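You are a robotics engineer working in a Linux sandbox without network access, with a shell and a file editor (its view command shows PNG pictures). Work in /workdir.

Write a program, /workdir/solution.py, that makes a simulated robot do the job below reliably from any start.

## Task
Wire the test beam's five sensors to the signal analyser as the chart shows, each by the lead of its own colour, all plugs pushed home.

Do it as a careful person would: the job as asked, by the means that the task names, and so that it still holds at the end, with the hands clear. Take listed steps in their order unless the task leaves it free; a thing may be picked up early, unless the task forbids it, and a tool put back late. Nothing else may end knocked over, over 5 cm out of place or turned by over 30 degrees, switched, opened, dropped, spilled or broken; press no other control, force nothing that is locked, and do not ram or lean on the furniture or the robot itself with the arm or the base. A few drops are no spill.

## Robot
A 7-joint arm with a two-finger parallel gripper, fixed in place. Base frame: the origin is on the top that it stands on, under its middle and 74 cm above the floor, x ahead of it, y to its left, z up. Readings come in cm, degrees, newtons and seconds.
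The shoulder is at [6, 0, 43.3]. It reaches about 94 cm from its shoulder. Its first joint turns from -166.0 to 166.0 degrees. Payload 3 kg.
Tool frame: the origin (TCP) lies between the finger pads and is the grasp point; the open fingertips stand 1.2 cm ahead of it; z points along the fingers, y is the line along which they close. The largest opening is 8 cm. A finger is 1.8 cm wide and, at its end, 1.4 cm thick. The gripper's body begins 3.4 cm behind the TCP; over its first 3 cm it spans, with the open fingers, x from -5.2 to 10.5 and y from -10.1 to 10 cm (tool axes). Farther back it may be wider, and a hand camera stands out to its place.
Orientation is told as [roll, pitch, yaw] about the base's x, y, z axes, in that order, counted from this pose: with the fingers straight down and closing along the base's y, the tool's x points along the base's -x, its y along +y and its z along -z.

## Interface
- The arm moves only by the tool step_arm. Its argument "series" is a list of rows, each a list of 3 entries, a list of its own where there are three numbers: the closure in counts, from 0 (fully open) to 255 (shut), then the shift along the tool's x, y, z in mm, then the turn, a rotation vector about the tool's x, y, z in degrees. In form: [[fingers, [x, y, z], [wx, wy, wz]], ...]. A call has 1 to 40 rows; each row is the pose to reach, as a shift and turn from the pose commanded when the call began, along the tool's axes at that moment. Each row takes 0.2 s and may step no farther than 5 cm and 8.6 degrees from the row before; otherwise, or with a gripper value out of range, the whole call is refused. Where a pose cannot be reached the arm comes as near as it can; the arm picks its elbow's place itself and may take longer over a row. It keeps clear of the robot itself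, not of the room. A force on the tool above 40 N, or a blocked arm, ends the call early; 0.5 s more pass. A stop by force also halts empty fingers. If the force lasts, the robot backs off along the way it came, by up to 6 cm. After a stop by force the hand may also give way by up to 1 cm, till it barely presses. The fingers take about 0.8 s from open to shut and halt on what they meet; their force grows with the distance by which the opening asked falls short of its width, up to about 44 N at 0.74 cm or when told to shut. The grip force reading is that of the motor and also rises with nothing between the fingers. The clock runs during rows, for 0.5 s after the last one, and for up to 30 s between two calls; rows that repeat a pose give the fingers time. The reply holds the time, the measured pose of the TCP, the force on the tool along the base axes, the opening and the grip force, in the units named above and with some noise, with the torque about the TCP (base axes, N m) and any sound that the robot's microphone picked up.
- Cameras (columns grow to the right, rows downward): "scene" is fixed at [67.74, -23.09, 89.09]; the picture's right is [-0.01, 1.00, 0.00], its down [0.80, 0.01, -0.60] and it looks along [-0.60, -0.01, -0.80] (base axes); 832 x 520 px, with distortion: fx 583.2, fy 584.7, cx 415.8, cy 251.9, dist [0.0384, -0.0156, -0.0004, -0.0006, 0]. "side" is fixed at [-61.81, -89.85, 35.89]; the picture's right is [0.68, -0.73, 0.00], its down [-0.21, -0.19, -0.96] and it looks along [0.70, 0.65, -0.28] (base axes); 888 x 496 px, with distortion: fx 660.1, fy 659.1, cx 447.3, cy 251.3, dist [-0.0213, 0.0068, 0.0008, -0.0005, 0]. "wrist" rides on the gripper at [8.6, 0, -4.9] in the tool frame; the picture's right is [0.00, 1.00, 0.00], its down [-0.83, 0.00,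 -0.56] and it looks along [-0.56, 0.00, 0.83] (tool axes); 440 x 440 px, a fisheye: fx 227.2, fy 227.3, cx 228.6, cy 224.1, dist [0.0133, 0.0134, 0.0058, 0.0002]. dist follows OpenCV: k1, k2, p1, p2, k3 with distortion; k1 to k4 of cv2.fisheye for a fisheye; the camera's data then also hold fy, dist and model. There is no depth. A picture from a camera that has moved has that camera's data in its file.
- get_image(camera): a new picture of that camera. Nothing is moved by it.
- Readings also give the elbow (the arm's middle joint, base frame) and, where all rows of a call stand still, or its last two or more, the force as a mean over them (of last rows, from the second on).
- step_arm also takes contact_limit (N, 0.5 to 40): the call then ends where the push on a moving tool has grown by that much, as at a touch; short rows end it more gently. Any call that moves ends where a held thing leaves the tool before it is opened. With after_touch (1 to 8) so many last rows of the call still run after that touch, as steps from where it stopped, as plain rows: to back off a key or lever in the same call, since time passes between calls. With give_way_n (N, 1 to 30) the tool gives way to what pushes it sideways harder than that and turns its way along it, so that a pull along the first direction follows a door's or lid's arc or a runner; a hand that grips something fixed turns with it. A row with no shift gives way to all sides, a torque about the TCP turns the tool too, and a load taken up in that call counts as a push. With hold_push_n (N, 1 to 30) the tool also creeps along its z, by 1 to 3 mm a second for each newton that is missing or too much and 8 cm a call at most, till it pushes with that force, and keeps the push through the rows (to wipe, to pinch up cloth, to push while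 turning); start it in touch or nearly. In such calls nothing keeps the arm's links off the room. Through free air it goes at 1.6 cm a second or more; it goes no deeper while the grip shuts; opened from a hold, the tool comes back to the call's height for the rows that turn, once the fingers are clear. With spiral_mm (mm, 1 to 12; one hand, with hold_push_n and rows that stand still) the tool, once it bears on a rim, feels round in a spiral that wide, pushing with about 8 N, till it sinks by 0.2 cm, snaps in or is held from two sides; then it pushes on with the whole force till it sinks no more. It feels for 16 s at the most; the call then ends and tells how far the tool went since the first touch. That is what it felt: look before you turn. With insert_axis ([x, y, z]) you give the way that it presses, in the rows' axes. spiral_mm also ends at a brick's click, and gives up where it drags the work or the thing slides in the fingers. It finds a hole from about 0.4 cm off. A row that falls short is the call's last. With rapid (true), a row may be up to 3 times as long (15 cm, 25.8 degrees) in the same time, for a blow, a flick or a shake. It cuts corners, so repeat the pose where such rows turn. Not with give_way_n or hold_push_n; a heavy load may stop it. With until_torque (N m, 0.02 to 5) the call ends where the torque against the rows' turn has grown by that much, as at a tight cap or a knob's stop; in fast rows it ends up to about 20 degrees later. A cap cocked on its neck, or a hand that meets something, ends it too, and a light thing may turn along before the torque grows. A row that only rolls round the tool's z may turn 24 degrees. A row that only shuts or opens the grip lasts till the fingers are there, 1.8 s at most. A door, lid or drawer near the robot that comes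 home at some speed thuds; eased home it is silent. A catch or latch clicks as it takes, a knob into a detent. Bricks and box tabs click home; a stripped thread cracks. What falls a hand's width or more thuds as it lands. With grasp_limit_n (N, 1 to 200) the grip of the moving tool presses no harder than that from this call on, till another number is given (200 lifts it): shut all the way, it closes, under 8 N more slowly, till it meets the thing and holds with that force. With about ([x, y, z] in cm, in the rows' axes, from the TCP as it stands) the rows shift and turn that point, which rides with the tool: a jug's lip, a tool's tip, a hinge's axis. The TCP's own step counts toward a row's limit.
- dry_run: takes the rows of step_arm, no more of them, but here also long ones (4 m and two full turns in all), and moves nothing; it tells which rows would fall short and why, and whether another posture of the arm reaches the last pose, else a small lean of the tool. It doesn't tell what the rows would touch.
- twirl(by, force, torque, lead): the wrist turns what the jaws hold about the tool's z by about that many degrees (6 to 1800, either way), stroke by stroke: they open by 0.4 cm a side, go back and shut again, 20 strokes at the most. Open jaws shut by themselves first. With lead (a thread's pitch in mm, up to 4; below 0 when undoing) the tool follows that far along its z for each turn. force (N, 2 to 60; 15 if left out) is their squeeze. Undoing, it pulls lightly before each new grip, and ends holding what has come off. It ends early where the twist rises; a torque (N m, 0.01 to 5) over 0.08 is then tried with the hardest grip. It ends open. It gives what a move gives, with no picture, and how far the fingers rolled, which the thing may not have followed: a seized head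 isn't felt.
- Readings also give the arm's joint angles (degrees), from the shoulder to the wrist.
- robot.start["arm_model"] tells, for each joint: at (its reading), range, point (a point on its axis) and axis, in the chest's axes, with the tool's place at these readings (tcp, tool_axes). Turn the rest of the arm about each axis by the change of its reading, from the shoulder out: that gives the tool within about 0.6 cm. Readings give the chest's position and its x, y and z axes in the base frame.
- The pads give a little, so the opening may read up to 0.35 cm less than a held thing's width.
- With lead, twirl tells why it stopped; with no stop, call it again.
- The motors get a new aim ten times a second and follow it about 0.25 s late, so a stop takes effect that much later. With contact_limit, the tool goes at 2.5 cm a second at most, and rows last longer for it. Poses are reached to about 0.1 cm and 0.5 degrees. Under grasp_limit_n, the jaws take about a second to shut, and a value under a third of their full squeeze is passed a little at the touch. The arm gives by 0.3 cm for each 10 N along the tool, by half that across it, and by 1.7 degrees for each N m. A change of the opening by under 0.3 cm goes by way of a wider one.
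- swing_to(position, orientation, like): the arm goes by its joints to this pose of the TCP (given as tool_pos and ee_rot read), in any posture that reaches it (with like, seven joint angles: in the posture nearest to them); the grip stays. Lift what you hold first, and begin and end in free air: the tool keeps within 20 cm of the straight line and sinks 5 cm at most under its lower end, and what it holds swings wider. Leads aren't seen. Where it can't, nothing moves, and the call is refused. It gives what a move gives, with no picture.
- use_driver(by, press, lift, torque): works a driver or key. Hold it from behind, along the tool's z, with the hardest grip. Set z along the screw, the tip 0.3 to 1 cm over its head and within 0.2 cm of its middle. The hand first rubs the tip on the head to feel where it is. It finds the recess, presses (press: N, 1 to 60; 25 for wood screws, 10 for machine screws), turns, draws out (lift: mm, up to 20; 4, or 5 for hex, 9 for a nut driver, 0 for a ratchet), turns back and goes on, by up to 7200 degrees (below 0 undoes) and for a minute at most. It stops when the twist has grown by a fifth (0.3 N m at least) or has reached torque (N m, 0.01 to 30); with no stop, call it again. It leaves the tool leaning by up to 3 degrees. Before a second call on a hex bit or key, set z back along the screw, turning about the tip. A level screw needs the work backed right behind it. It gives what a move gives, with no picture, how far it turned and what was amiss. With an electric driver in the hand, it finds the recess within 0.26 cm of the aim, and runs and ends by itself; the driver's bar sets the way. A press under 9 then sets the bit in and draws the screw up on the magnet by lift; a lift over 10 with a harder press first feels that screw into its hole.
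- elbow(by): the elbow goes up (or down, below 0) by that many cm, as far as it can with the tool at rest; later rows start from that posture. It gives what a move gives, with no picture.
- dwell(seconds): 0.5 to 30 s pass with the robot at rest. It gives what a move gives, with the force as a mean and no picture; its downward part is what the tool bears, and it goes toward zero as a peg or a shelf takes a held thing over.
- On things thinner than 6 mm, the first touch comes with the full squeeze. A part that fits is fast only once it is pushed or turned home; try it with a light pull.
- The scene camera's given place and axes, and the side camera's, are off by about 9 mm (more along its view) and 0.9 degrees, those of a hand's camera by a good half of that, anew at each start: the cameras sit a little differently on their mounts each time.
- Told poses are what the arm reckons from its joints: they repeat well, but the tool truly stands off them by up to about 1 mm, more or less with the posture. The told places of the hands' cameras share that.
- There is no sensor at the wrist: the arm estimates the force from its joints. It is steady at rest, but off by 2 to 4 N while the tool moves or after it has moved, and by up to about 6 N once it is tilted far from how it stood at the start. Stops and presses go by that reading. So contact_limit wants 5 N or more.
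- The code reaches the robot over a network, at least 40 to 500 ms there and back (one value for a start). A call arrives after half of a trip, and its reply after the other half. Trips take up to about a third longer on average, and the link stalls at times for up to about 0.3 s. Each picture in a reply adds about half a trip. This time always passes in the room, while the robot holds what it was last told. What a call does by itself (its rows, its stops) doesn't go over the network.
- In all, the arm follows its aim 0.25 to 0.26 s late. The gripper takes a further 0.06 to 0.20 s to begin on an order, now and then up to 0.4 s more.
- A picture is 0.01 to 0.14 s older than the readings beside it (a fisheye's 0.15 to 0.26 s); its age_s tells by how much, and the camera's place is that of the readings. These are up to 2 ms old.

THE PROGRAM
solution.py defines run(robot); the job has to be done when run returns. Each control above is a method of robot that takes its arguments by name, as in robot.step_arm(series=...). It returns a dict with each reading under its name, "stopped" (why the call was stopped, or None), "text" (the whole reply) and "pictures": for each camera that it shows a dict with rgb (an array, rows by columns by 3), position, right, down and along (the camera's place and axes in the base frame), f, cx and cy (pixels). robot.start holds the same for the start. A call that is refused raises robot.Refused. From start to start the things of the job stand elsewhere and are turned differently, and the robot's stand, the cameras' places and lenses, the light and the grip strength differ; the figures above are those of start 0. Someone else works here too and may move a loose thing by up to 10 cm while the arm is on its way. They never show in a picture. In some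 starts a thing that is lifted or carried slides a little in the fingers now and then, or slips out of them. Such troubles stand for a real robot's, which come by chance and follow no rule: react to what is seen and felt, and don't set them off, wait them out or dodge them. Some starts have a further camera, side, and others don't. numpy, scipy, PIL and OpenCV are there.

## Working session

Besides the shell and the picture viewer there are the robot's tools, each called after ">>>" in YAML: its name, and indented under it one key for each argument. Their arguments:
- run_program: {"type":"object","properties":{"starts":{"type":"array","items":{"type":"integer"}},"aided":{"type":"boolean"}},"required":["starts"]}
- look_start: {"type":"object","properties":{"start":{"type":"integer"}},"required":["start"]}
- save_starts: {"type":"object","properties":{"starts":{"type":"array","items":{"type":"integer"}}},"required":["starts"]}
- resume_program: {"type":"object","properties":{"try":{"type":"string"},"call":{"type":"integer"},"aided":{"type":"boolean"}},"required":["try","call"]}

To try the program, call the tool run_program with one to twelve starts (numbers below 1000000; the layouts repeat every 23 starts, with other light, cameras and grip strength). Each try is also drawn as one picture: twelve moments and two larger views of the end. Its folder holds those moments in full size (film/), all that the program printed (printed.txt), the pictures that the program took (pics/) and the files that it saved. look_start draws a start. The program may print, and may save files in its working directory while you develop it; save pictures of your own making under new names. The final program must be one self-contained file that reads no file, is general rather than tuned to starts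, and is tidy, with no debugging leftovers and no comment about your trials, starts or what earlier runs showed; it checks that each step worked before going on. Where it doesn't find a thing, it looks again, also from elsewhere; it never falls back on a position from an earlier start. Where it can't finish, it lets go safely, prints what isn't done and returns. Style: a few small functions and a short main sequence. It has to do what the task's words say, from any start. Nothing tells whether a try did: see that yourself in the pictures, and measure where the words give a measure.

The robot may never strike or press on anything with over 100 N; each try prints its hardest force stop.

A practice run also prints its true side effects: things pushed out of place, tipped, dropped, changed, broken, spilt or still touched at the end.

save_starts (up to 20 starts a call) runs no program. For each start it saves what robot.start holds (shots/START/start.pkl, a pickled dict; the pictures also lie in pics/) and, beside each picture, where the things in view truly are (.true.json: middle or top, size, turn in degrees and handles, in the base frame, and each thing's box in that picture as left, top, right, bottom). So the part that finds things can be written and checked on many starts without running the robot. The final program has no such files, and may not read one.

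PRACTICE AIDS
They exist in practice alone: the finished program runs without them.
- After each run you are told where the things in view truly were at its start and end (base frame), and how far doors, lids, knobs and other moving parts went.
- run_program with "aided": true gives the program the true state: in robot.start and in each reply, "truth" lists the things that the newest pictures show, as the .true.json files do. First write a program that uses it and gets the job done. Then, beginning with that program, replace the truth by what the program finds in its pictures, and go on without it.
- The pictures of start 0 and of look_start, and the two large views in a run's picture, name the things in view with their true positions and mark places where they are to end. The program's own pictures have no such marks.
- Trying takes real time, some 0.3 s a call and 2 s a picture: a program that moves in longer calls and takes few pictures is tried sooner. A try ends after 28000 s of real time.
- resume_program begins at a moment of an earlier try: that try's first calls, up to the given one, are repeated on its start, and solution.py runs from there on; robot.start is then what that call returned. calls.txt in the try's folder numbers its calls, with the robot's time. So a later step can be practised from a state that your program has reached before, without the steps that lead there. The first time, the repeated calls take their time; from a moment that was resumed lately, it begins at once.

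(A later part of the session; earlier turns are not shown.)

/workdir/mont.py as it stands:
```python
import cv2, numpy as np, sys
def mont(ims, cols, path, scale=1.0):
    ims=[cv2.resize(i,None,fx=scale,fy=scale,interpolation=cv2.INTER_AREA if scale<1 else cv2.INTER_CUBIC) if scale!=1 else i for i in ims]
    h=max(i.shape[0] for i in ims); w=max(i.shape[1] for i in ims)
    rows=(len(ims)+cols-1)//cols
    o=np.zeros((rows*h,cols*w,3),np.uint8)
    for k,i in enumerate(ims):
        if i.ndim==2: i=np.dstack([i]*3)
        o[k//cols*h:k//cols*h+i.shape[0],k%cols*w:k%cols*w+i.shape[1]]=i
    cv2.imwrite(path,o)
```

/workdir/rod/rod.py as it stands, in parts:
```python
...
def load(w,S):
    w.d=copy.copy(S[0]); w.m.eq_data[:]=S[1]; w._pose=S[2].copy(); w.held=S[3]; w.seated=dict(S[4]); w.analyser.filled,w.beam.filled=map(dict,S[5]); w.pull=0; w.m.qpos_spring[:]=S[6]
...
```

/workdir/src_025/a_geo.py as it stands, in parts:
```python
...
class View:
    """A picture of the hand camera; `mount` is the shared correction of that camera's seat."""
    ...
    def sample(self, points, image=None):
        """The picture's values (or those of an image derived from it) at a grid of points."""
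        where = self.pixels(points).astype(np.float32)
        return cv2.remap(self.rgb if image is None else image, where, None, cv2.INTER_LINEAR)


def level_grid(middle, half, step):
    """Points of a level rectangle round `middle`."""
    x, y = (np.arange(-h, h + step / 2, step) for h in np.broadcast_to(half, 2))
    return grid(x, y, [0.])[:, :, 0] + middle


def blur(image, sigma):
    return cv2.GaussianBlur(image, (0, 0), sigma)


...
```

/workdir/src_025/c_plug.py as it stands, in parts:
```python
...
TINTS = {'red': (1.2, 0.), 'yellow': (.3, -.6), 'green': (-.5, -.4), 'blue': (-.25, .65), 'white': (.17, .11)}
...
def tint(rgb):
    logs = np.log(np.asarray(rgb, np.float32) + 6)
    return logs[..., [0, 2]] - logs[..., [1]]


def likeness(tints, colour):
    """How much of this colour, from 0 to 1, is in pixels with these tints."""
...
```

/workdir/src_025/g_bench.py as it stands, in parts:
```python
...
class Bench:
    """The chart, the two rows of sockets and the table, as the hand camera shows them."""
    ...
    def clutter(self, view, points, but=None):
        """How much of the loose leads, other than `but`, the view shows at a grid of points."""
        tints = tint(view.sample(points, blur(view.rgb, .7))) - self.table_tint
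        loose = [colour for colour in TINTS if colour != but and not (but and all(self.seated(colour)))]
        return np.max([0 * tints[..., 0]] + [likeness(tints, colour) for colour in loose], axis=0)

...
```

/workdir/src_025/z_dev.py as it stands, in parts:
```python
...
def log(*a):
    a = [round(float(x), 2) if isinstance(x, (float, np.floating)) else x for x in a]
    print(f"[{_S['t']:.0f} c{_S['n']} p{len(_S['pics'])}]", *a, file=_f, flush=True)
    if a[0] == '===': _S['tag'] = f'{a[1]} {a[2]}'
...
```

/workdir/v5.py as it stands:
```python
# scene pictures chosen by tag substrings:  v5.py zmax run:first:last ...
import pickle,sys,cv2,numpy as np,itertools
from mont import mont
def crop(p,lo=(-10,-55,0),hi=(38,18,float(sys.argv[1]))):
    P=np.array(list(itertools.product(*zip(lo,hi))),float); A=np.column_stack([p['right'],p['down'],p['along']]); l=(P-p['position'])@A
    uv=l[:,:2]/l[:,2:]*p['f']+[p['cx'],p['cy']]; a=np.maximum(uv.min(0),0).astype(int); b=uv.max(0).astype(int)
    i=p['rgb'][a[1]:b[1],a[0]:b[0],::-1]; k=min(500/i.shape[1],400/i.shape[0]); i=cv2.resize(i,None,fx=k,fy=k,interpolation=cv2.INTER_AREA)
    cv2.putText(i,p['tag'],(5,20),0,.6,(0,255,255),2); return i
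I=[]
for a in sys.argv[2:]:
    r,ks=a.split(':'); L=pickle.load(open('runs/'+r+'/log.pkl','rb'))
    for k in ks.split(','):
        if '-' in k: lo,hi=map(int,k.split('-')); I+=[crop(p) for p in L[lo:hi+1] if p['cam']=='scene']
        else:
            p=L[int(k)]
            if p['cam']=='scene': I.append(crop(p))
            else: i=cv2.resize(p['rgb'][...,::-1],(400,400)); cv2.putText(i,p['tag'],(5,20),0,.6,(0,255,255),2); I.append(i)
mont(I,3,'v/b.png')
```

```bash
cd /workdir && grep -E "===|plugs|options|close|under|down|rake|TROUBLE|gripped|flatt" runs/025_start47/log.txt | head -44 | sed 's/array//g; s/  */ /g' | cut -c1-210; python v5.py 2 025_start47:7,8,9,10,11,12,13,14,15,16,17,18
```

```text
[37 c20 p6] === green 0
[43 c23 p7] plugs green [([ 1.9 , -18.4 , 90.75, 0.81]), ([ -2.08, -18.4 , 94.5 , 0.77])]
[43 c23 p7] options [(3.0558233, ([ 1.9 , -18.4 , 90.75]), (0, 45, 0)), (0.85580415, ([ -2.08, -18.4 , 94.5 ]), (0, 45, 0))]
[51 c26 p8] close [ -2.08 -18.9 90.75] 0.7 (0, 45, 0)
[51 c26 p8] under [0.3 0. 0. ] 0.33
[52 c27 p8] rake [ -2.08 -18.4 94.5 ] [ -0.31 -25.94 1.24 172.5 0. 0. ] [-6.94 0.91 0. ] 0.74
[64 c31 p8] down 0.0
[69 c33 p8] TROUBLE plug_next_end the green plug was hemmed in
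[71 c35 p9] === green 1
[78 c39 p10] plugs green [([ 1.95, -18.42, 90.75, 0.82]), ([ -5. , -18.37, 86.25, 0.76])]
[78 c39 p10] options [(2.9808283, ([ 1.95, -18.42, 90.75]), (0, 45, 0)), (2.9147701, ([ -5. , -18.37, 86.25]), (0, 45, 0))]
[91 c42 p10] flattened [-0.05 0.01 0.02]
[95 c46 p11] close [ -5.2 -18.6 83.25] 0.69 (0, 45, 0)
[95 c46 p11] under [-0.3 0.04 -0. ] 0.48
[97 c47 p11] rake [ -5. -18.37 86.25] [ -9.34 -28.95 1.24 167.25 0. 0. ] [ 6.83 -1.54 0. ] 0.56
[109 c51 p11] down 0.0
[114 c53 p11] TROUBLE plug_next_end the green plug was hemmed in
[116 c55 p12] === green 2
[120 c58 p13] plugs green [([ 1.92, -18.45, 87.75, 0.81]), ([ -4.08, -19.32, 105.75, 0.77])]
[120 c58 p13] options [(2.9821897, ([ 1.92, -18.45, 87.75]), (0, 45, 0)), (3.2715921, ([ -4.08, -19.32, 105.75]), (0, 45, 0))]
[132 c61 p13] flattened [-0.09 -0.04 0.1 ]
[137 c65 p14] close [ -3.93 -19.75 101.25] 0.7 (0, 45, 0)
[137 c65 p14] under [-0.29 -0.06 -0. ] 0.38
[138 c66 p14] rake [ -4.08 -19.32 105.75] [ -5.11 -27.4 1.24 177.75 0. 0. ] [ 6.99 -0.27 0. ] 0.55
[150 c70 p14] down 0.01
[155 c72 p14] TROUBLE plug_next_end the green plug was hemmed in
[158 c74 p15] === green 3
[165 c78 p16] plugs green [([ 0.55, -19.92, 103.5 , 0.77]), ([ 2. , -18.57, 99.75, 0.73])]
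[165 c78 p16] options [(5.361022, ([ 0.55, -19.92, 103.5 ]), (0, 45, 0)), (6.198894517683991, ([ 2. , -18.57, 99.75]), (0, 45, 0))]
[177 c81 p16] flattened [ 0. -0.04 0.02]
[181 c85 p17] close [ 0.95 -20.32 97.5 ] 0.71 (0, 45, 0)
[181 c85 p17] under [0.3 0.04 0. ] 0.61
[183 c86 p17] rake [ 2. -18.57 99.75] [ 6.33 -32.32 1.24 189.75 0. 0. ] [-6.9 -1.19 0. ] 0.74
[195 c90 p17] down 0.0
[201 c92 p17] TROUBLE plug_next_end the green plug was hemmed in
[203 c94 p18] === green 4
[206 c97 p19] plugs green [([ 0.72, -20.15, 72.75, 0.78])]
[206 c97 p19] options [(5.803376, ([ 0.72, -20.15, 72.75]), (0, 45, 0))]
[219 c100 p19] flattened [-0.04 0.02 -0. ]
[223 c104 p20] close [ 0.77 -20.55 69.75] 0.67 (0, 45, 0)
[223 c104 p20] TROUBLE plug_next_end the green plug is not where it was
[226 c106 p21] === green 5
[231 c109 p22] plugs green [([ 0.8 , -20.17, 73.5 , 0.8 ])]
[231 c109 p22] options [(5.453894, ([ 0.8 , -20.17, 73.5 ]), (0, 45, 0))]
```

View /workdir/v/b.png

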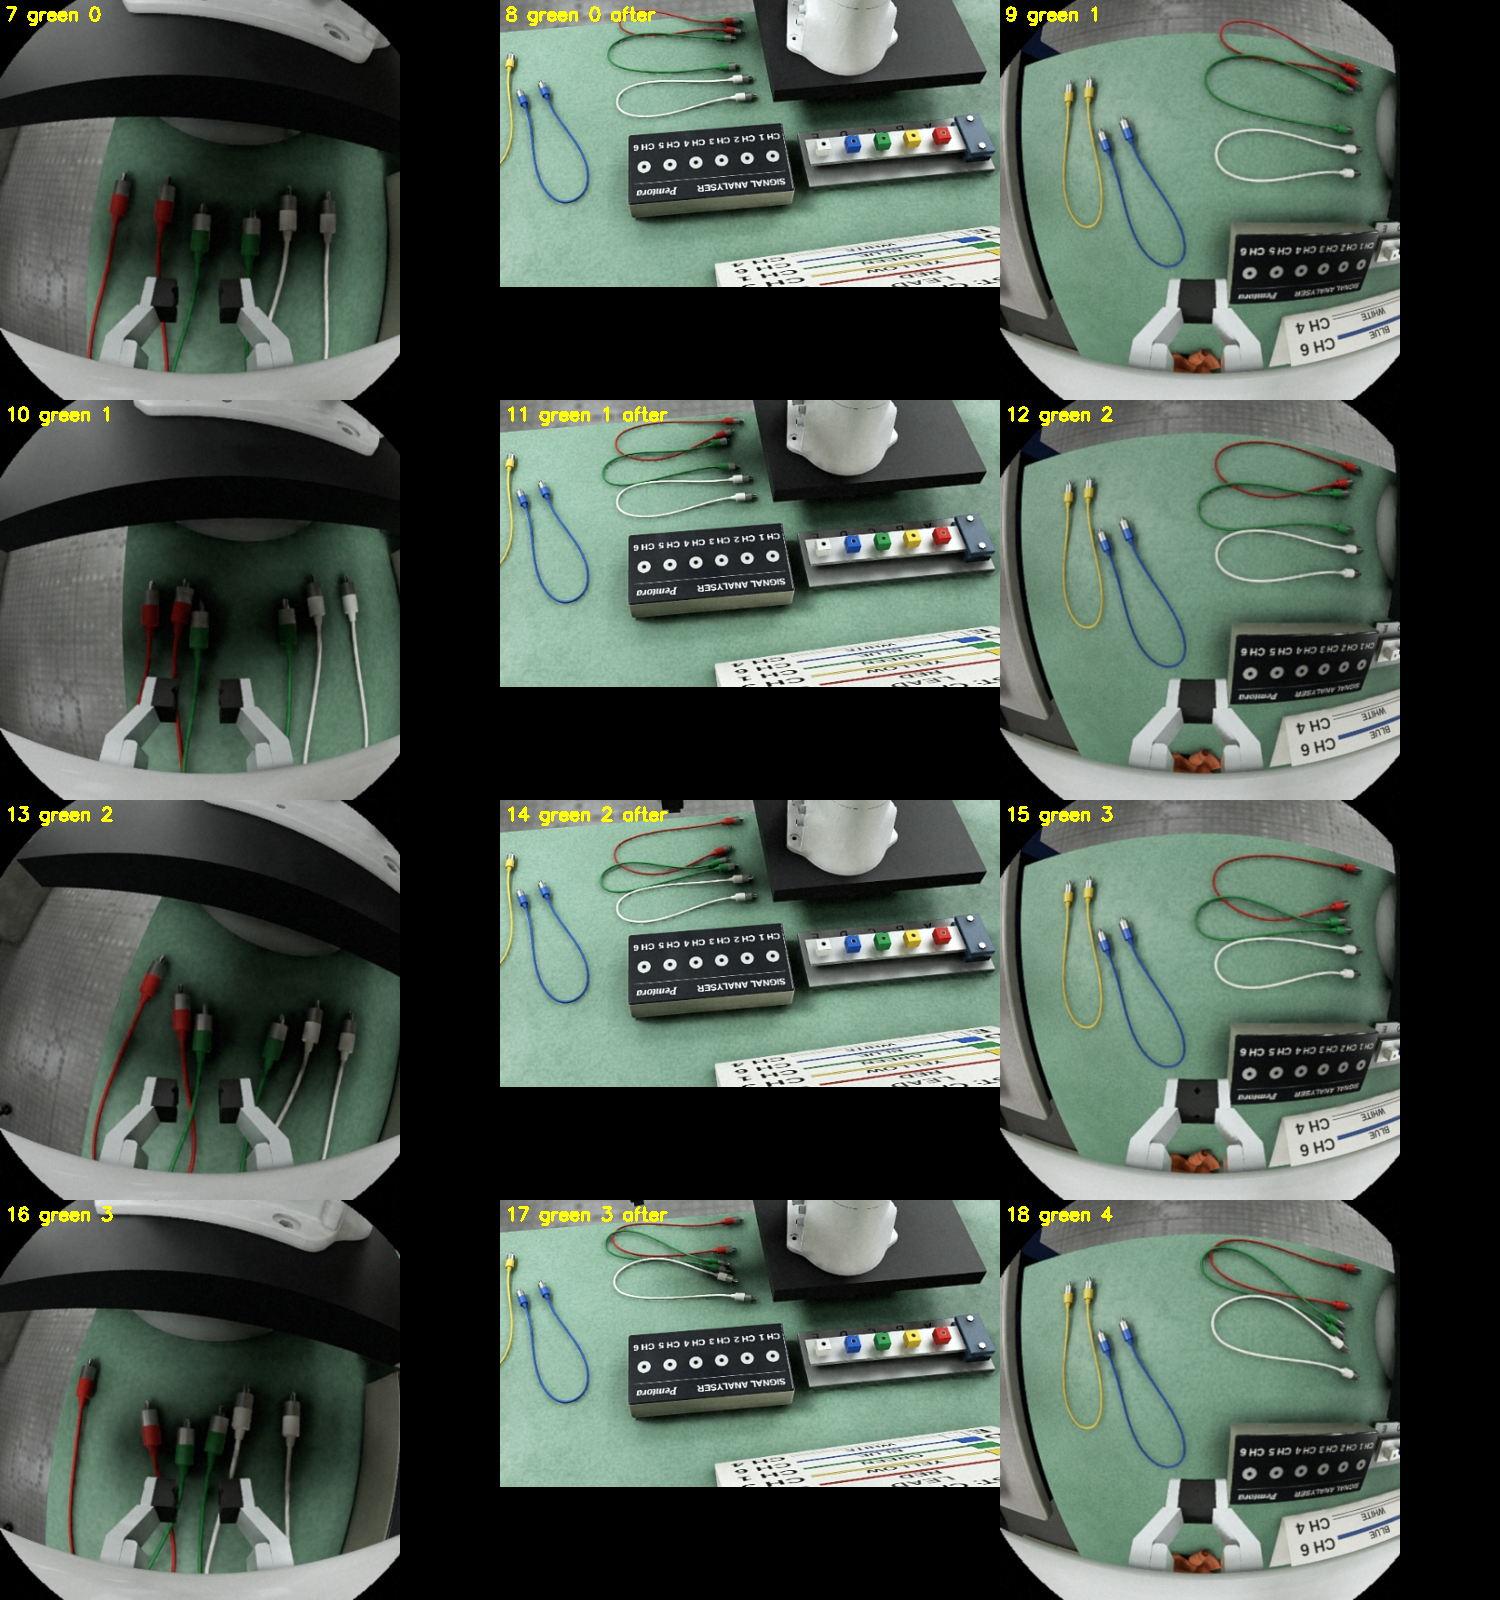

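```bash
cd /workdir && for s in 57 61 63; do echo "-- $s"; awk '/=== white/{f=1} /=== blue/{f=0} f' runs/025_start$s/log.txt | grep -E "===|close|under|down|rake|TROUBLE|gripped" | sed 's/array//g; s/  */ /g; s/ c[0-9]* / /' | cut -c1-90 | tr '\n' '|' | cut -c1-2300; echo; done; python - <<'E'
import pickle
for s in (57,61,63):
    L=pickle.load(open(f'/workdir/runs/025_start{s}/log.pkl','rb'))
    print(s,[(i,p['cam'][0],round(p['position'][2])) for i,p in enumerate(L) if 'white' in p['tag'] and p['cam']=='wrist' and p['position'][2]<22])
E
```

```text
-- 57
[418 p30] === white 0|[434 p32] close [ 4.22 -23.4 92.25] 0.83 (0, 45, 0)|[434 p32] under [0.3 0.01 0. ] 0.25|[440 p32] down 1.32|[441 p32] rake [ 4.17 -23.37 93. ] [ 2.3 -28.67 1.24 180. 0. 0. ] [7. 0. 0.] 0.2|[453 p32] down 0.01|[458 p32] TROUBLE plug_next_end the white plug was hemmed in|[460 p33] === white 1|[486 p35] close [ 8.45 -23.5 82.5 ] 0.91 (-40, 20, 0)|[486 p35] under [-0. 0. -0.] 0.03|[493 p35] down -0.02|[495 p35] gripped -0.02 1.27|[496 p35] TROUBLE plug_next_end the white plug is not held well|[513 p36] === white 2|[533 p38] close [ 13.35 -23.9 65.25] 0.83 (160, -20, 10)|[533 p38] under [ 0. -0. -0.] 0.04|[540 p38] down 0.03|[542 p38] gripped 0.03 1.25|[543 p38] TROUBLE plug_next_end the white plug is not held well|[551 p38] TROUBLE free_hand a pose is out of reach|[566 p39] === white 3|[582 p41] close [ 8.27 -43.3 207.75] 0.7 (0, 0, 0)|[582 p41] under [ 0. -0. -0.] 0.0|[590 p41] down 0.0|[591 p41] gripped 0.0 1.27|[592 p41] TROUBLE plug_next_end the white plug is not held well|[605 p42] === white 4|[625 p44] close [ 3.07 -50.42 221.25] 0.91 (0, 45, 0)|[625 p44] under [ 0.2 -0.23 -0. ] 0.12|[631 p44] down 1.17|[632 p44] rake [ 3.05 -50.75 221.25] [ 9.19 -48.37 1.24 218.25 0. 0. ] [-4.33 5.5 0. ] 0.2|[643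 p44] down 0.01|[648 p44] TROUBLE plug_next_end the white plug was hemmed in|[650 p45] === white 5|[670 p47] close [ 2.85 -49.4 266.25] 0.85 (-20, 45, 0)|[670 p47] under [-0.27 0.12 0. ] 0.34|[672 p47] rake [ 2.82 -49.65 267. ] [ 4.99 -44.35 1.24 180. 0. 0. ] [-7. 0. 0.] 0.2|[683 p47] down 0.0|[688 p47] TROUBLE plug_next_end the white plug was hemmed in|[690 p48] === white 6|[711 p50] close [ -3.93 -48.39 263.25] 0.8 (180, 0, 0)|[711 p50] under [ 0.3 -0.04 0. ] 0.23|[716 p50] down 1.34|[718 p50] rake [ -4.01 -48.14 261.75] [ -5.33 -42.6 1.24 531.75 0. 0. ] [ 6.93 -1. 0. ] 0.|[730 p50] down 0.0|[735 p50] TROUBLE plug_next_end the white plug was hemmed in|[737 p51] === white 7|[756 p53] close [ -1.43 -47.65 215.25] 0.89 (0, 45, 0)|[756 p53] under [-0.17 0.24 0. ] 0.04|[764 p53] down -0.03|[765 p53] gripped -0.03 1.3|[803 p55] === white 0|[827 p57] close [ -9.04 -48.72 213.75] 0.91 (0, 45, 0)|[827 p57] under [ 0. -0. -0.] 0.0|[834 p57] down -0.03|[836 p57] gripped -0.03 1.3|

-- 61
[440 p32] === white 0|[457 p34] close [ 4.7 -18.6 88.5] 0.84 (0, 45, 0)|[457 p34] under [ 0.3 -0.01 0. ] 0.36|[458 p34] rake [ 4.57 -18.6 90. ] [ 6.02 -27.19 1.24 171. 0. 0. ] [-6.91 1.1 0. ] 0.2|[471 p34] down -0.01|[476 p34] TROUBLE plug_next_end the white plug was hemmed in|[478 p35] === white 1|[504 p37] close [ 2.32 -18.7 66.75] 0.9 (0, 45, 0)|[504 p37] under [-0. 0. -0.] 0.03|[512 p37] down -0.0|[513 p37] gripped -0.0 1.27|[556 p39] === white 0|[582 p41] close [ 3.07 -42.7 254.25] 0.91 (-10, 45, 0)|[582 p41] under [ 0. -0. -0.] 0.0|[590 p41] down -0.01|[592 p41] gripped -0.01 1.27|

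-- 63
[404 p30] === white 0|[418 p32] close [ 4.67 -24.72 90.75] 0.85 (0, 45, 0)|[418 p32] under [0.3 0. 0. ] 0.38|[420 p32] rake [ 4.6 -24.62 90.75] [ 6.04 -33.28 1.24 168.75 0. 0. ] [-6.87 1.37 0. ] 0.17|[431 p32] down -0.01|[436 p32] TROUBLE plug_next_end the white plug was hemmed in|[439 p33] === white 1|[459 p35] close [ 0.15 -23.65 86.25] 0.9 (0, 45, 0)|[459 p35] under [-0. 0. -0.] 0.0|[467 p35] down -0.03|[468 p35] gripped -0.03 1.3|[509 p37] === white 0|[532 p39] close [ 1.3 -48.8 235.5] 0.91 (0, 45, 0)|[532 p39] under [ 0. -0. -0.] 0.0|[539 p39] down -0.04|[540 p39] gripped -0.04 1.3|

57 [(5, 'w', 20), (31, 'w', 17), (34, 'w', 15), (37, 'w', 9), (40, 'w', 12), (43, 'w', 17), (46, 'w', 17), (49, 'w', 12), (52, 'w', 17), (53, 'w', 14), (56, 'w', 17), (57, 'w', 15)]
61 [(7, 'w', 20), (33, 'w', 17), (36, 'w', 17), (37, 'w', 14), (40, 'w', 17), (41, 'w', 15), (42, 'w', 6), (43, 'w', 6), (44, 'w', 6)]
63 [(5, 'w', 20), (31, 'w', 17), (34, 'w', 17), (35, 'w', 14), (38, 'w', 17), (39, 'w', 15)]
```

```bash
cd /workdir && python v5.py 2 025_start57:6,30,31,33,36,39,42,43,45,48 025_start61:8,32,33 025_start63:6,30
```

```text
(no output)
```

View /workdir/v/b.png

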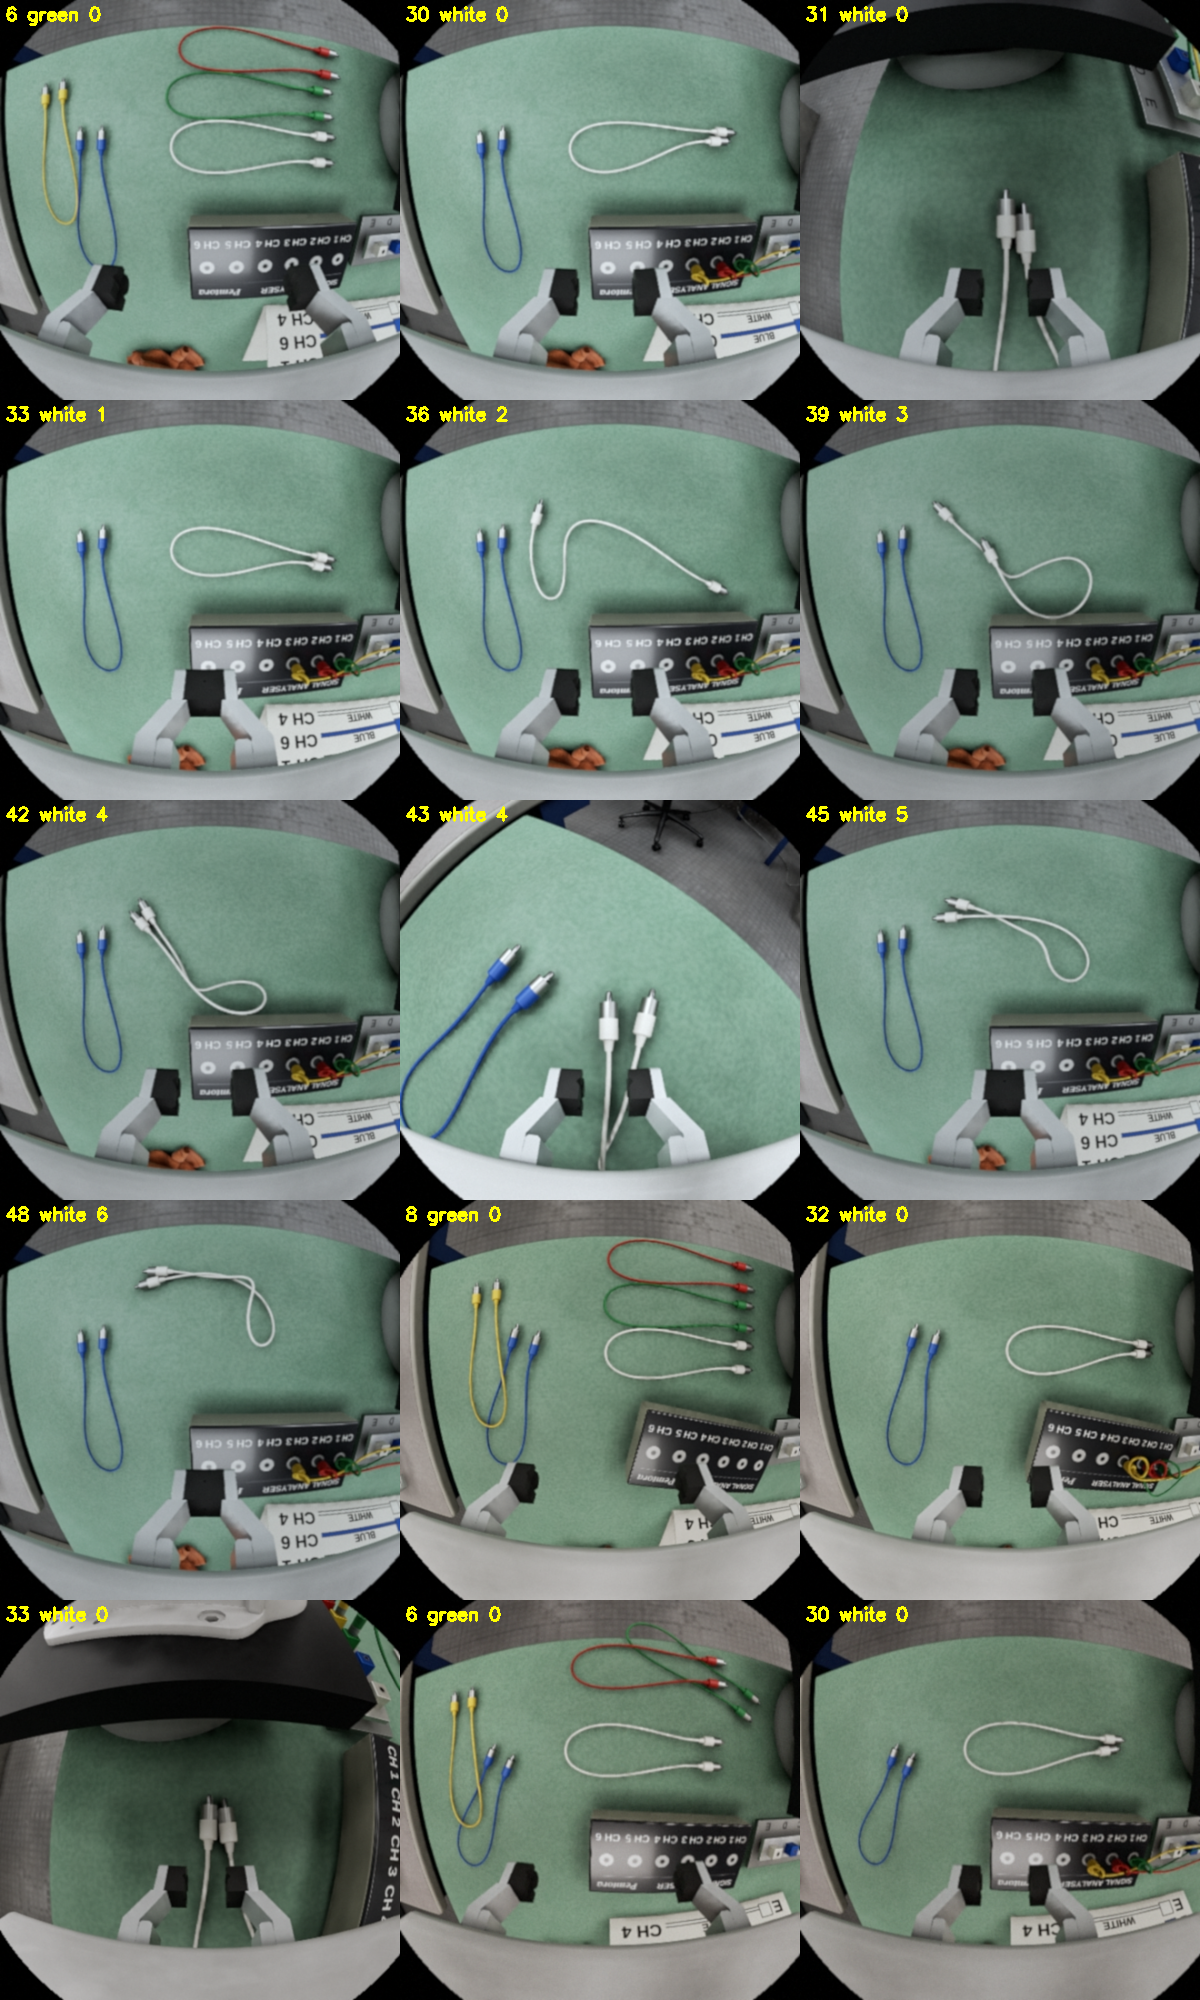

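```bash
cd /workdir && cat > k8.py <<'E'
import re,glob,pickle,sys,numpy as np
exec(''.join(open(f).read() for f in sorted(glob.glob('src/[a-y]_*.py'))))
def log(*a): pass
from mont import mont
I=[]
for a in sys.argv[1:]:
    r,h,k,x,y=a.split(':'); L=pickle.load(open(f'runs/{r}/log.pkl','rb'))
    m=np.array([float(v) for v in re.findall(r'\[([-\d\. ]+)\]',[l for l in open(f'runs/{r}/log.txt') if 'survey [' in l][0])[0].split()])
    B=Bench(None); B.channels=dict.fromkeys(TINTS,0); B.sensors=B.channels
    B.table_tint=np.median(tint(View(L[int(h)],m).sample(level_grid([3,-45,0],(12,22),.5))),(0,1))
    v=View(L[int(k)],m); P=level_grid([float(x),float(y),.5],8,.04); rgb=v.sample(P,blur(v.rgb,.7)); t=tint(rgb)-B.table_tint
    print(B.table_tint,[(rgb[i,j].round(),t[i,j].round(2)) for i,j in ((160,200),(200,180),(160,60),(240,200))])
    I+=[np.clip(rgb[...,::-1]*2,0,255).astype(np.uint8),cv2.cvtColor((255*B.clutter(v,P)).astype(np.uint8),cv2.COLOR_GRAY2BGR),cv2.cvtColor((255*likeness(t,'green')).astype(np.uint8),cv2.COLOR_GRAY2BGR)]
mont(I,3,'v/b.png')
E
python k8.py 025_start47:6:7:-2:-19 025_start61:32:33:5:-19
```

```text
[-0.2394619  -0.15182734] [(array([ 7., 13.,  8.], dtype=float32), array([-0.13, -0.13], dtype=float32)), (array([15., 44., 19.], dtype=float32), array([-0.63, -0.53], dtype=float32)), (array([12., 17., 12.], dtype=float32), array([ 0.03, -0.07], dtype=float32)), (array([3., 4., 3.], dtype=float32), array([0.15, 0.05], dtype=float32))]
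[-0.20137978 -0.1539197 ] [(array([42., 55., 43.], dtype=float32), array([-0.05, -0.06], dtype=float32)), (array([146., 142., 135.], dtype=float32), array([0.22, 0.1 ], dtype=float32)), (array([59., 77., 62.], dtype=float32), array([-0.04, -0.04], dtype=float32)), (array([145., 142., 134.], dtype=float32), array([0.22, 0.1 ], dtype=float32))]
```

View /workdir/v/b.png

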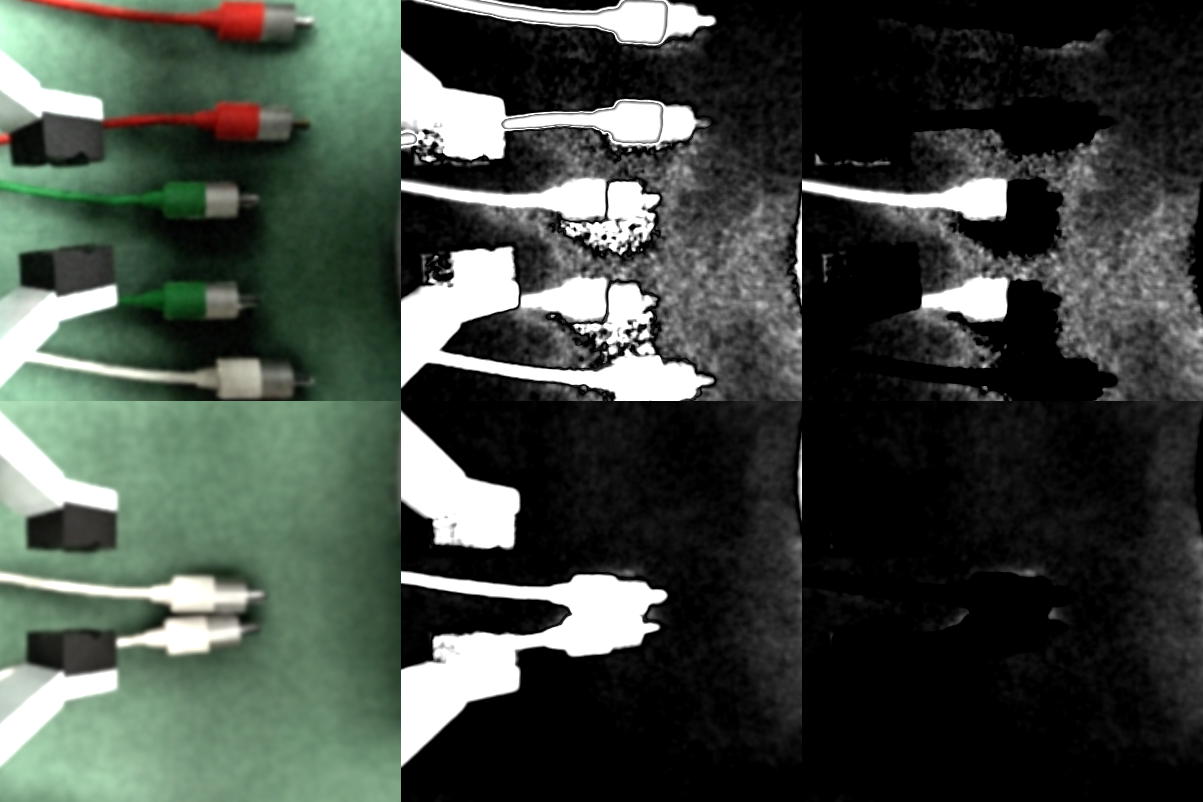

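```bash
cd /workdir && grep -h -A0 "short" runs/025_start*/log.txt runs/023_start*/log.txt | sed 's/  */ /g' | cut -c1-200; echo; awk '/=== green 5/{f=1} /=== red/{f=0} f' runs/025_start47/log.txt | grep -vE "^(t|tool|ee|force|wrist|width|grasp|joint|elbow|chest)" | sed 's/array//g; s/  */ /g' | cut -c1-170 | head -50; awk '/=== blue/{f=1} f' runs/025_start61/log.txt | grep -E "plugs|close|TROUBLE|flatt" | sed 's/array//g; s/  */ /g' | cut -c1-150 | head
```

```text
[688 c301 p57] short [ 6.12 -20.73 18. 242.76 -20.02 10.07] [ 6.14 -20.75 13.57 242.87 -19.92 10.07] [-87.1, 4.4, -2.6, 173.8, 50.2, 23.5, -204.3] 1, 4.4, -2.6, 173.8, 50.2, 23.5, -204.3]
--
out of reach, approached as far as the arm can: row 2 (row 2: joint 4 at its end (1 is at the shoulder); short by 0.9 cm and 0.0 degrees)
--
[551 c234 p38] short [ 3.73 -49.42 4.95 380. -20. 10. ] [ 8.6 -43.61 18. 39.88 -20.3 9.58] [-51.3, 36.5, -24.5, 115.5, 164.8, -32.6, -100.2] 5, 115.5, 164.8, -32.6, -100.2]
--
out of reach, approached as far as the arm can: row 27 (row 27: joint 5, 6 at its end (1 is at the shoulder); short by 0.6 cm and 5.0 degrees)
--
[541 c205 p38] short [ 3.67 -28.66 8.69 445.5 0. 0. ] [ 4.05 -27.35 17.17 87.9 0.6 -0. ] [-163.8, -8.3, 85.1, 173.7, 48.2, 11.4, -34.4] , 85.1, 173.7, 48.2, 11.4, -34.4]
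--
out of reach, approached as far as the arm can: row 15 (row 15: joint 1, 4 at its end (1 is at the shoulder); short by 2.3 cm and 2.0 degrees)

[226 c106 p21] === green 5
[231 c109 p22] plugs green [([ 0.8 , -20.17, 73.5 , 0.8 ])]
[231 c109 p22] options [(5.453894, ([ 0.8 , -20.17, 73.5 ]), (0, 45, 0))]
[244 c112 p22] flattened [-0.02 -0.04 0.04]
[248 c116 p23] close [ 2.42 -20.57 69.75] 0.62 (0, 45, 0)
[248 c116 p23] TROUBLE plug_next_end the green plug is not where it was
[251 c118 p24] after [ -0.43 -24.39 18. 73.49 44.7 -0.21] [([-3.6, -32.4, 0.4], None, 0.7), ([0.8, -20.6, 0.7], 90, None), ([2.4, -20.6, 0.7], 90, None)]
[251 c118 p24] === green 6
[256 c121 p25] plugs green [([ 0.77, -20.12, 71.25, 0.78]), ([ 2.5 , -20.27, 72.75, 0.66])]
[256 c121 p25] options [(5.8900547, ([ 0.77, -20.12, 71.25]), (0, 45, 0))]
[269 c124 p25] flattened [-0.05 -0.06 -0.01]
[274 c128 p26] close [ 0.72 -20.55 66.75] 0.67 (0, 45, 0)
[274 c128 p26] TROUBLE plug_next_end the green plug is not where it was
[276 c130 p27] after [ -0.59 -24.28 17.97 71.58 44.8 0.28] [([-3.6, -32.4, 0.4], None, 0.7), ([0.8, -20.6, 0.7], 90, None), ([2.5, -20.6, 0.7], 90, None)]
[276 c130 p27] === green 7
[282 c133 p28] plugs green [([ 0.77, -20.1 , 70.5 , 0.79])]
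[282 c133 p28] options [(5.8906603, ([ 0.77, -20.1 , 70.5 ]), (0, 45, 0))]
[295 c136 p28] flattened [ 0. -0.03 0.09]
[299 c140 p29] close [ 2.42 -20.6 69. ] 0.63 (0, 45, 0)
[299 c140 p29] TROUBLE plug_next_end the green plug is not where it was
[302 c142 p30] after [ -0.69 -24.12 17.96 70.52 45. -0.28] [([-3.6, -32.3, 0.4], None, 0.7), ([0.8, -20.6, 0.7], 90, None), ([2.5, -20.6, 0.7], 90, None)]
[302 c142 p30] === green 8
[307 c145 p31] plugs green [([ 0.8 , -20.12, 69.75, 0.78])]
[307 c145 p31] options [(5.8874245, ([ 0.8 , -20.12, 69.75]), (0, 45, 0))]
[320 c148 p31] flattened [-0.04 -0.01 0.03]
[325 c152 p32] close [ 0.75 -20.5 66. ] 0.67 (0, 45, 0)
[325 c152 p32] TROUBLE plug_next_end the green plug is not where it was
[327 c154 p33] after [ -0.7 -24.21 17.91 69.77 45.1 0.07] [([-3.6, -32.3, 0.4], None, 0.7), ([0.8, -20.5, 0.7], 90, None), ([2.5, -20.6, 0.7], 90, None)]
[327 c154 p33] === green 9
[333 c157 p34] plugs green [([ 0.8 , -20.02, 69. , 0.78])]
[333 c157 p34] options [(5.85598, ([ 0.8 , -20.02, 69. ]), (0, 45, 0))]
[346 c160 p34] flattened [-0.06 -0.01 -0. ]
[350 c164 p35] close [ 2.45 -20.6 69. ] 0.62 (0, 45, 0)
[350 c164 p35] TROUBLE plug_next_end the green plug is not where it was
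[352 c166 p36] after [ -0.73 -24.1 17.93 68.79 45. -0.21] [([-3.6, -32.3, 0.4], None, 0.7), ([0.8, -20.4, 0.7], 90, None), ([2.5, -20.6, 0.7], 90, None)]
[691 c278 p47] plugs blue [([ 5.57, -51.9 , 162. , 0.91]), ([ 4.35, -55.5 , 162. , 0.89]), ([-12.58, -67.2 , 100.5 , 0.65]), ([-13.3 , -73.77, 315.75,
[697 c281 p48] close [ 4.3 -55.35 159.75] 0.94 (0, 45, 0)
[754 c302 p51] plugs blue [([ 8.82, -69.9 , 263.25, 0.85]), ([-12.55, -67.2 , 99.75, 0.65]), ([ 23. , -33.62, 217.5 , 0.61])]
[766 c305 p51] flattened [-0.01 0.01 -0.06]
[771 c309 p52] close [ 11.17 -67.75 160.5 ] 0.31 (0, 45, 0)
[771 c309 p52] TROUBLE plug_next_end the blue plug is not where it was
[778 c314 p54] plugs blue [([ 13.72, -69.07, 273.75, 0.85]), ([-12.6 , -67.22, 101.25, 0.65])]
[790 c317 p54] flattened [ 0.01 0.02 -0.02]
[795 c321 p55] close [ 15.97 -68. 277.5 ] 0.92 (-20, 45, 0)
[919 c373 p63] TROUBLE plug_next_end a plug did not go into its socket
```

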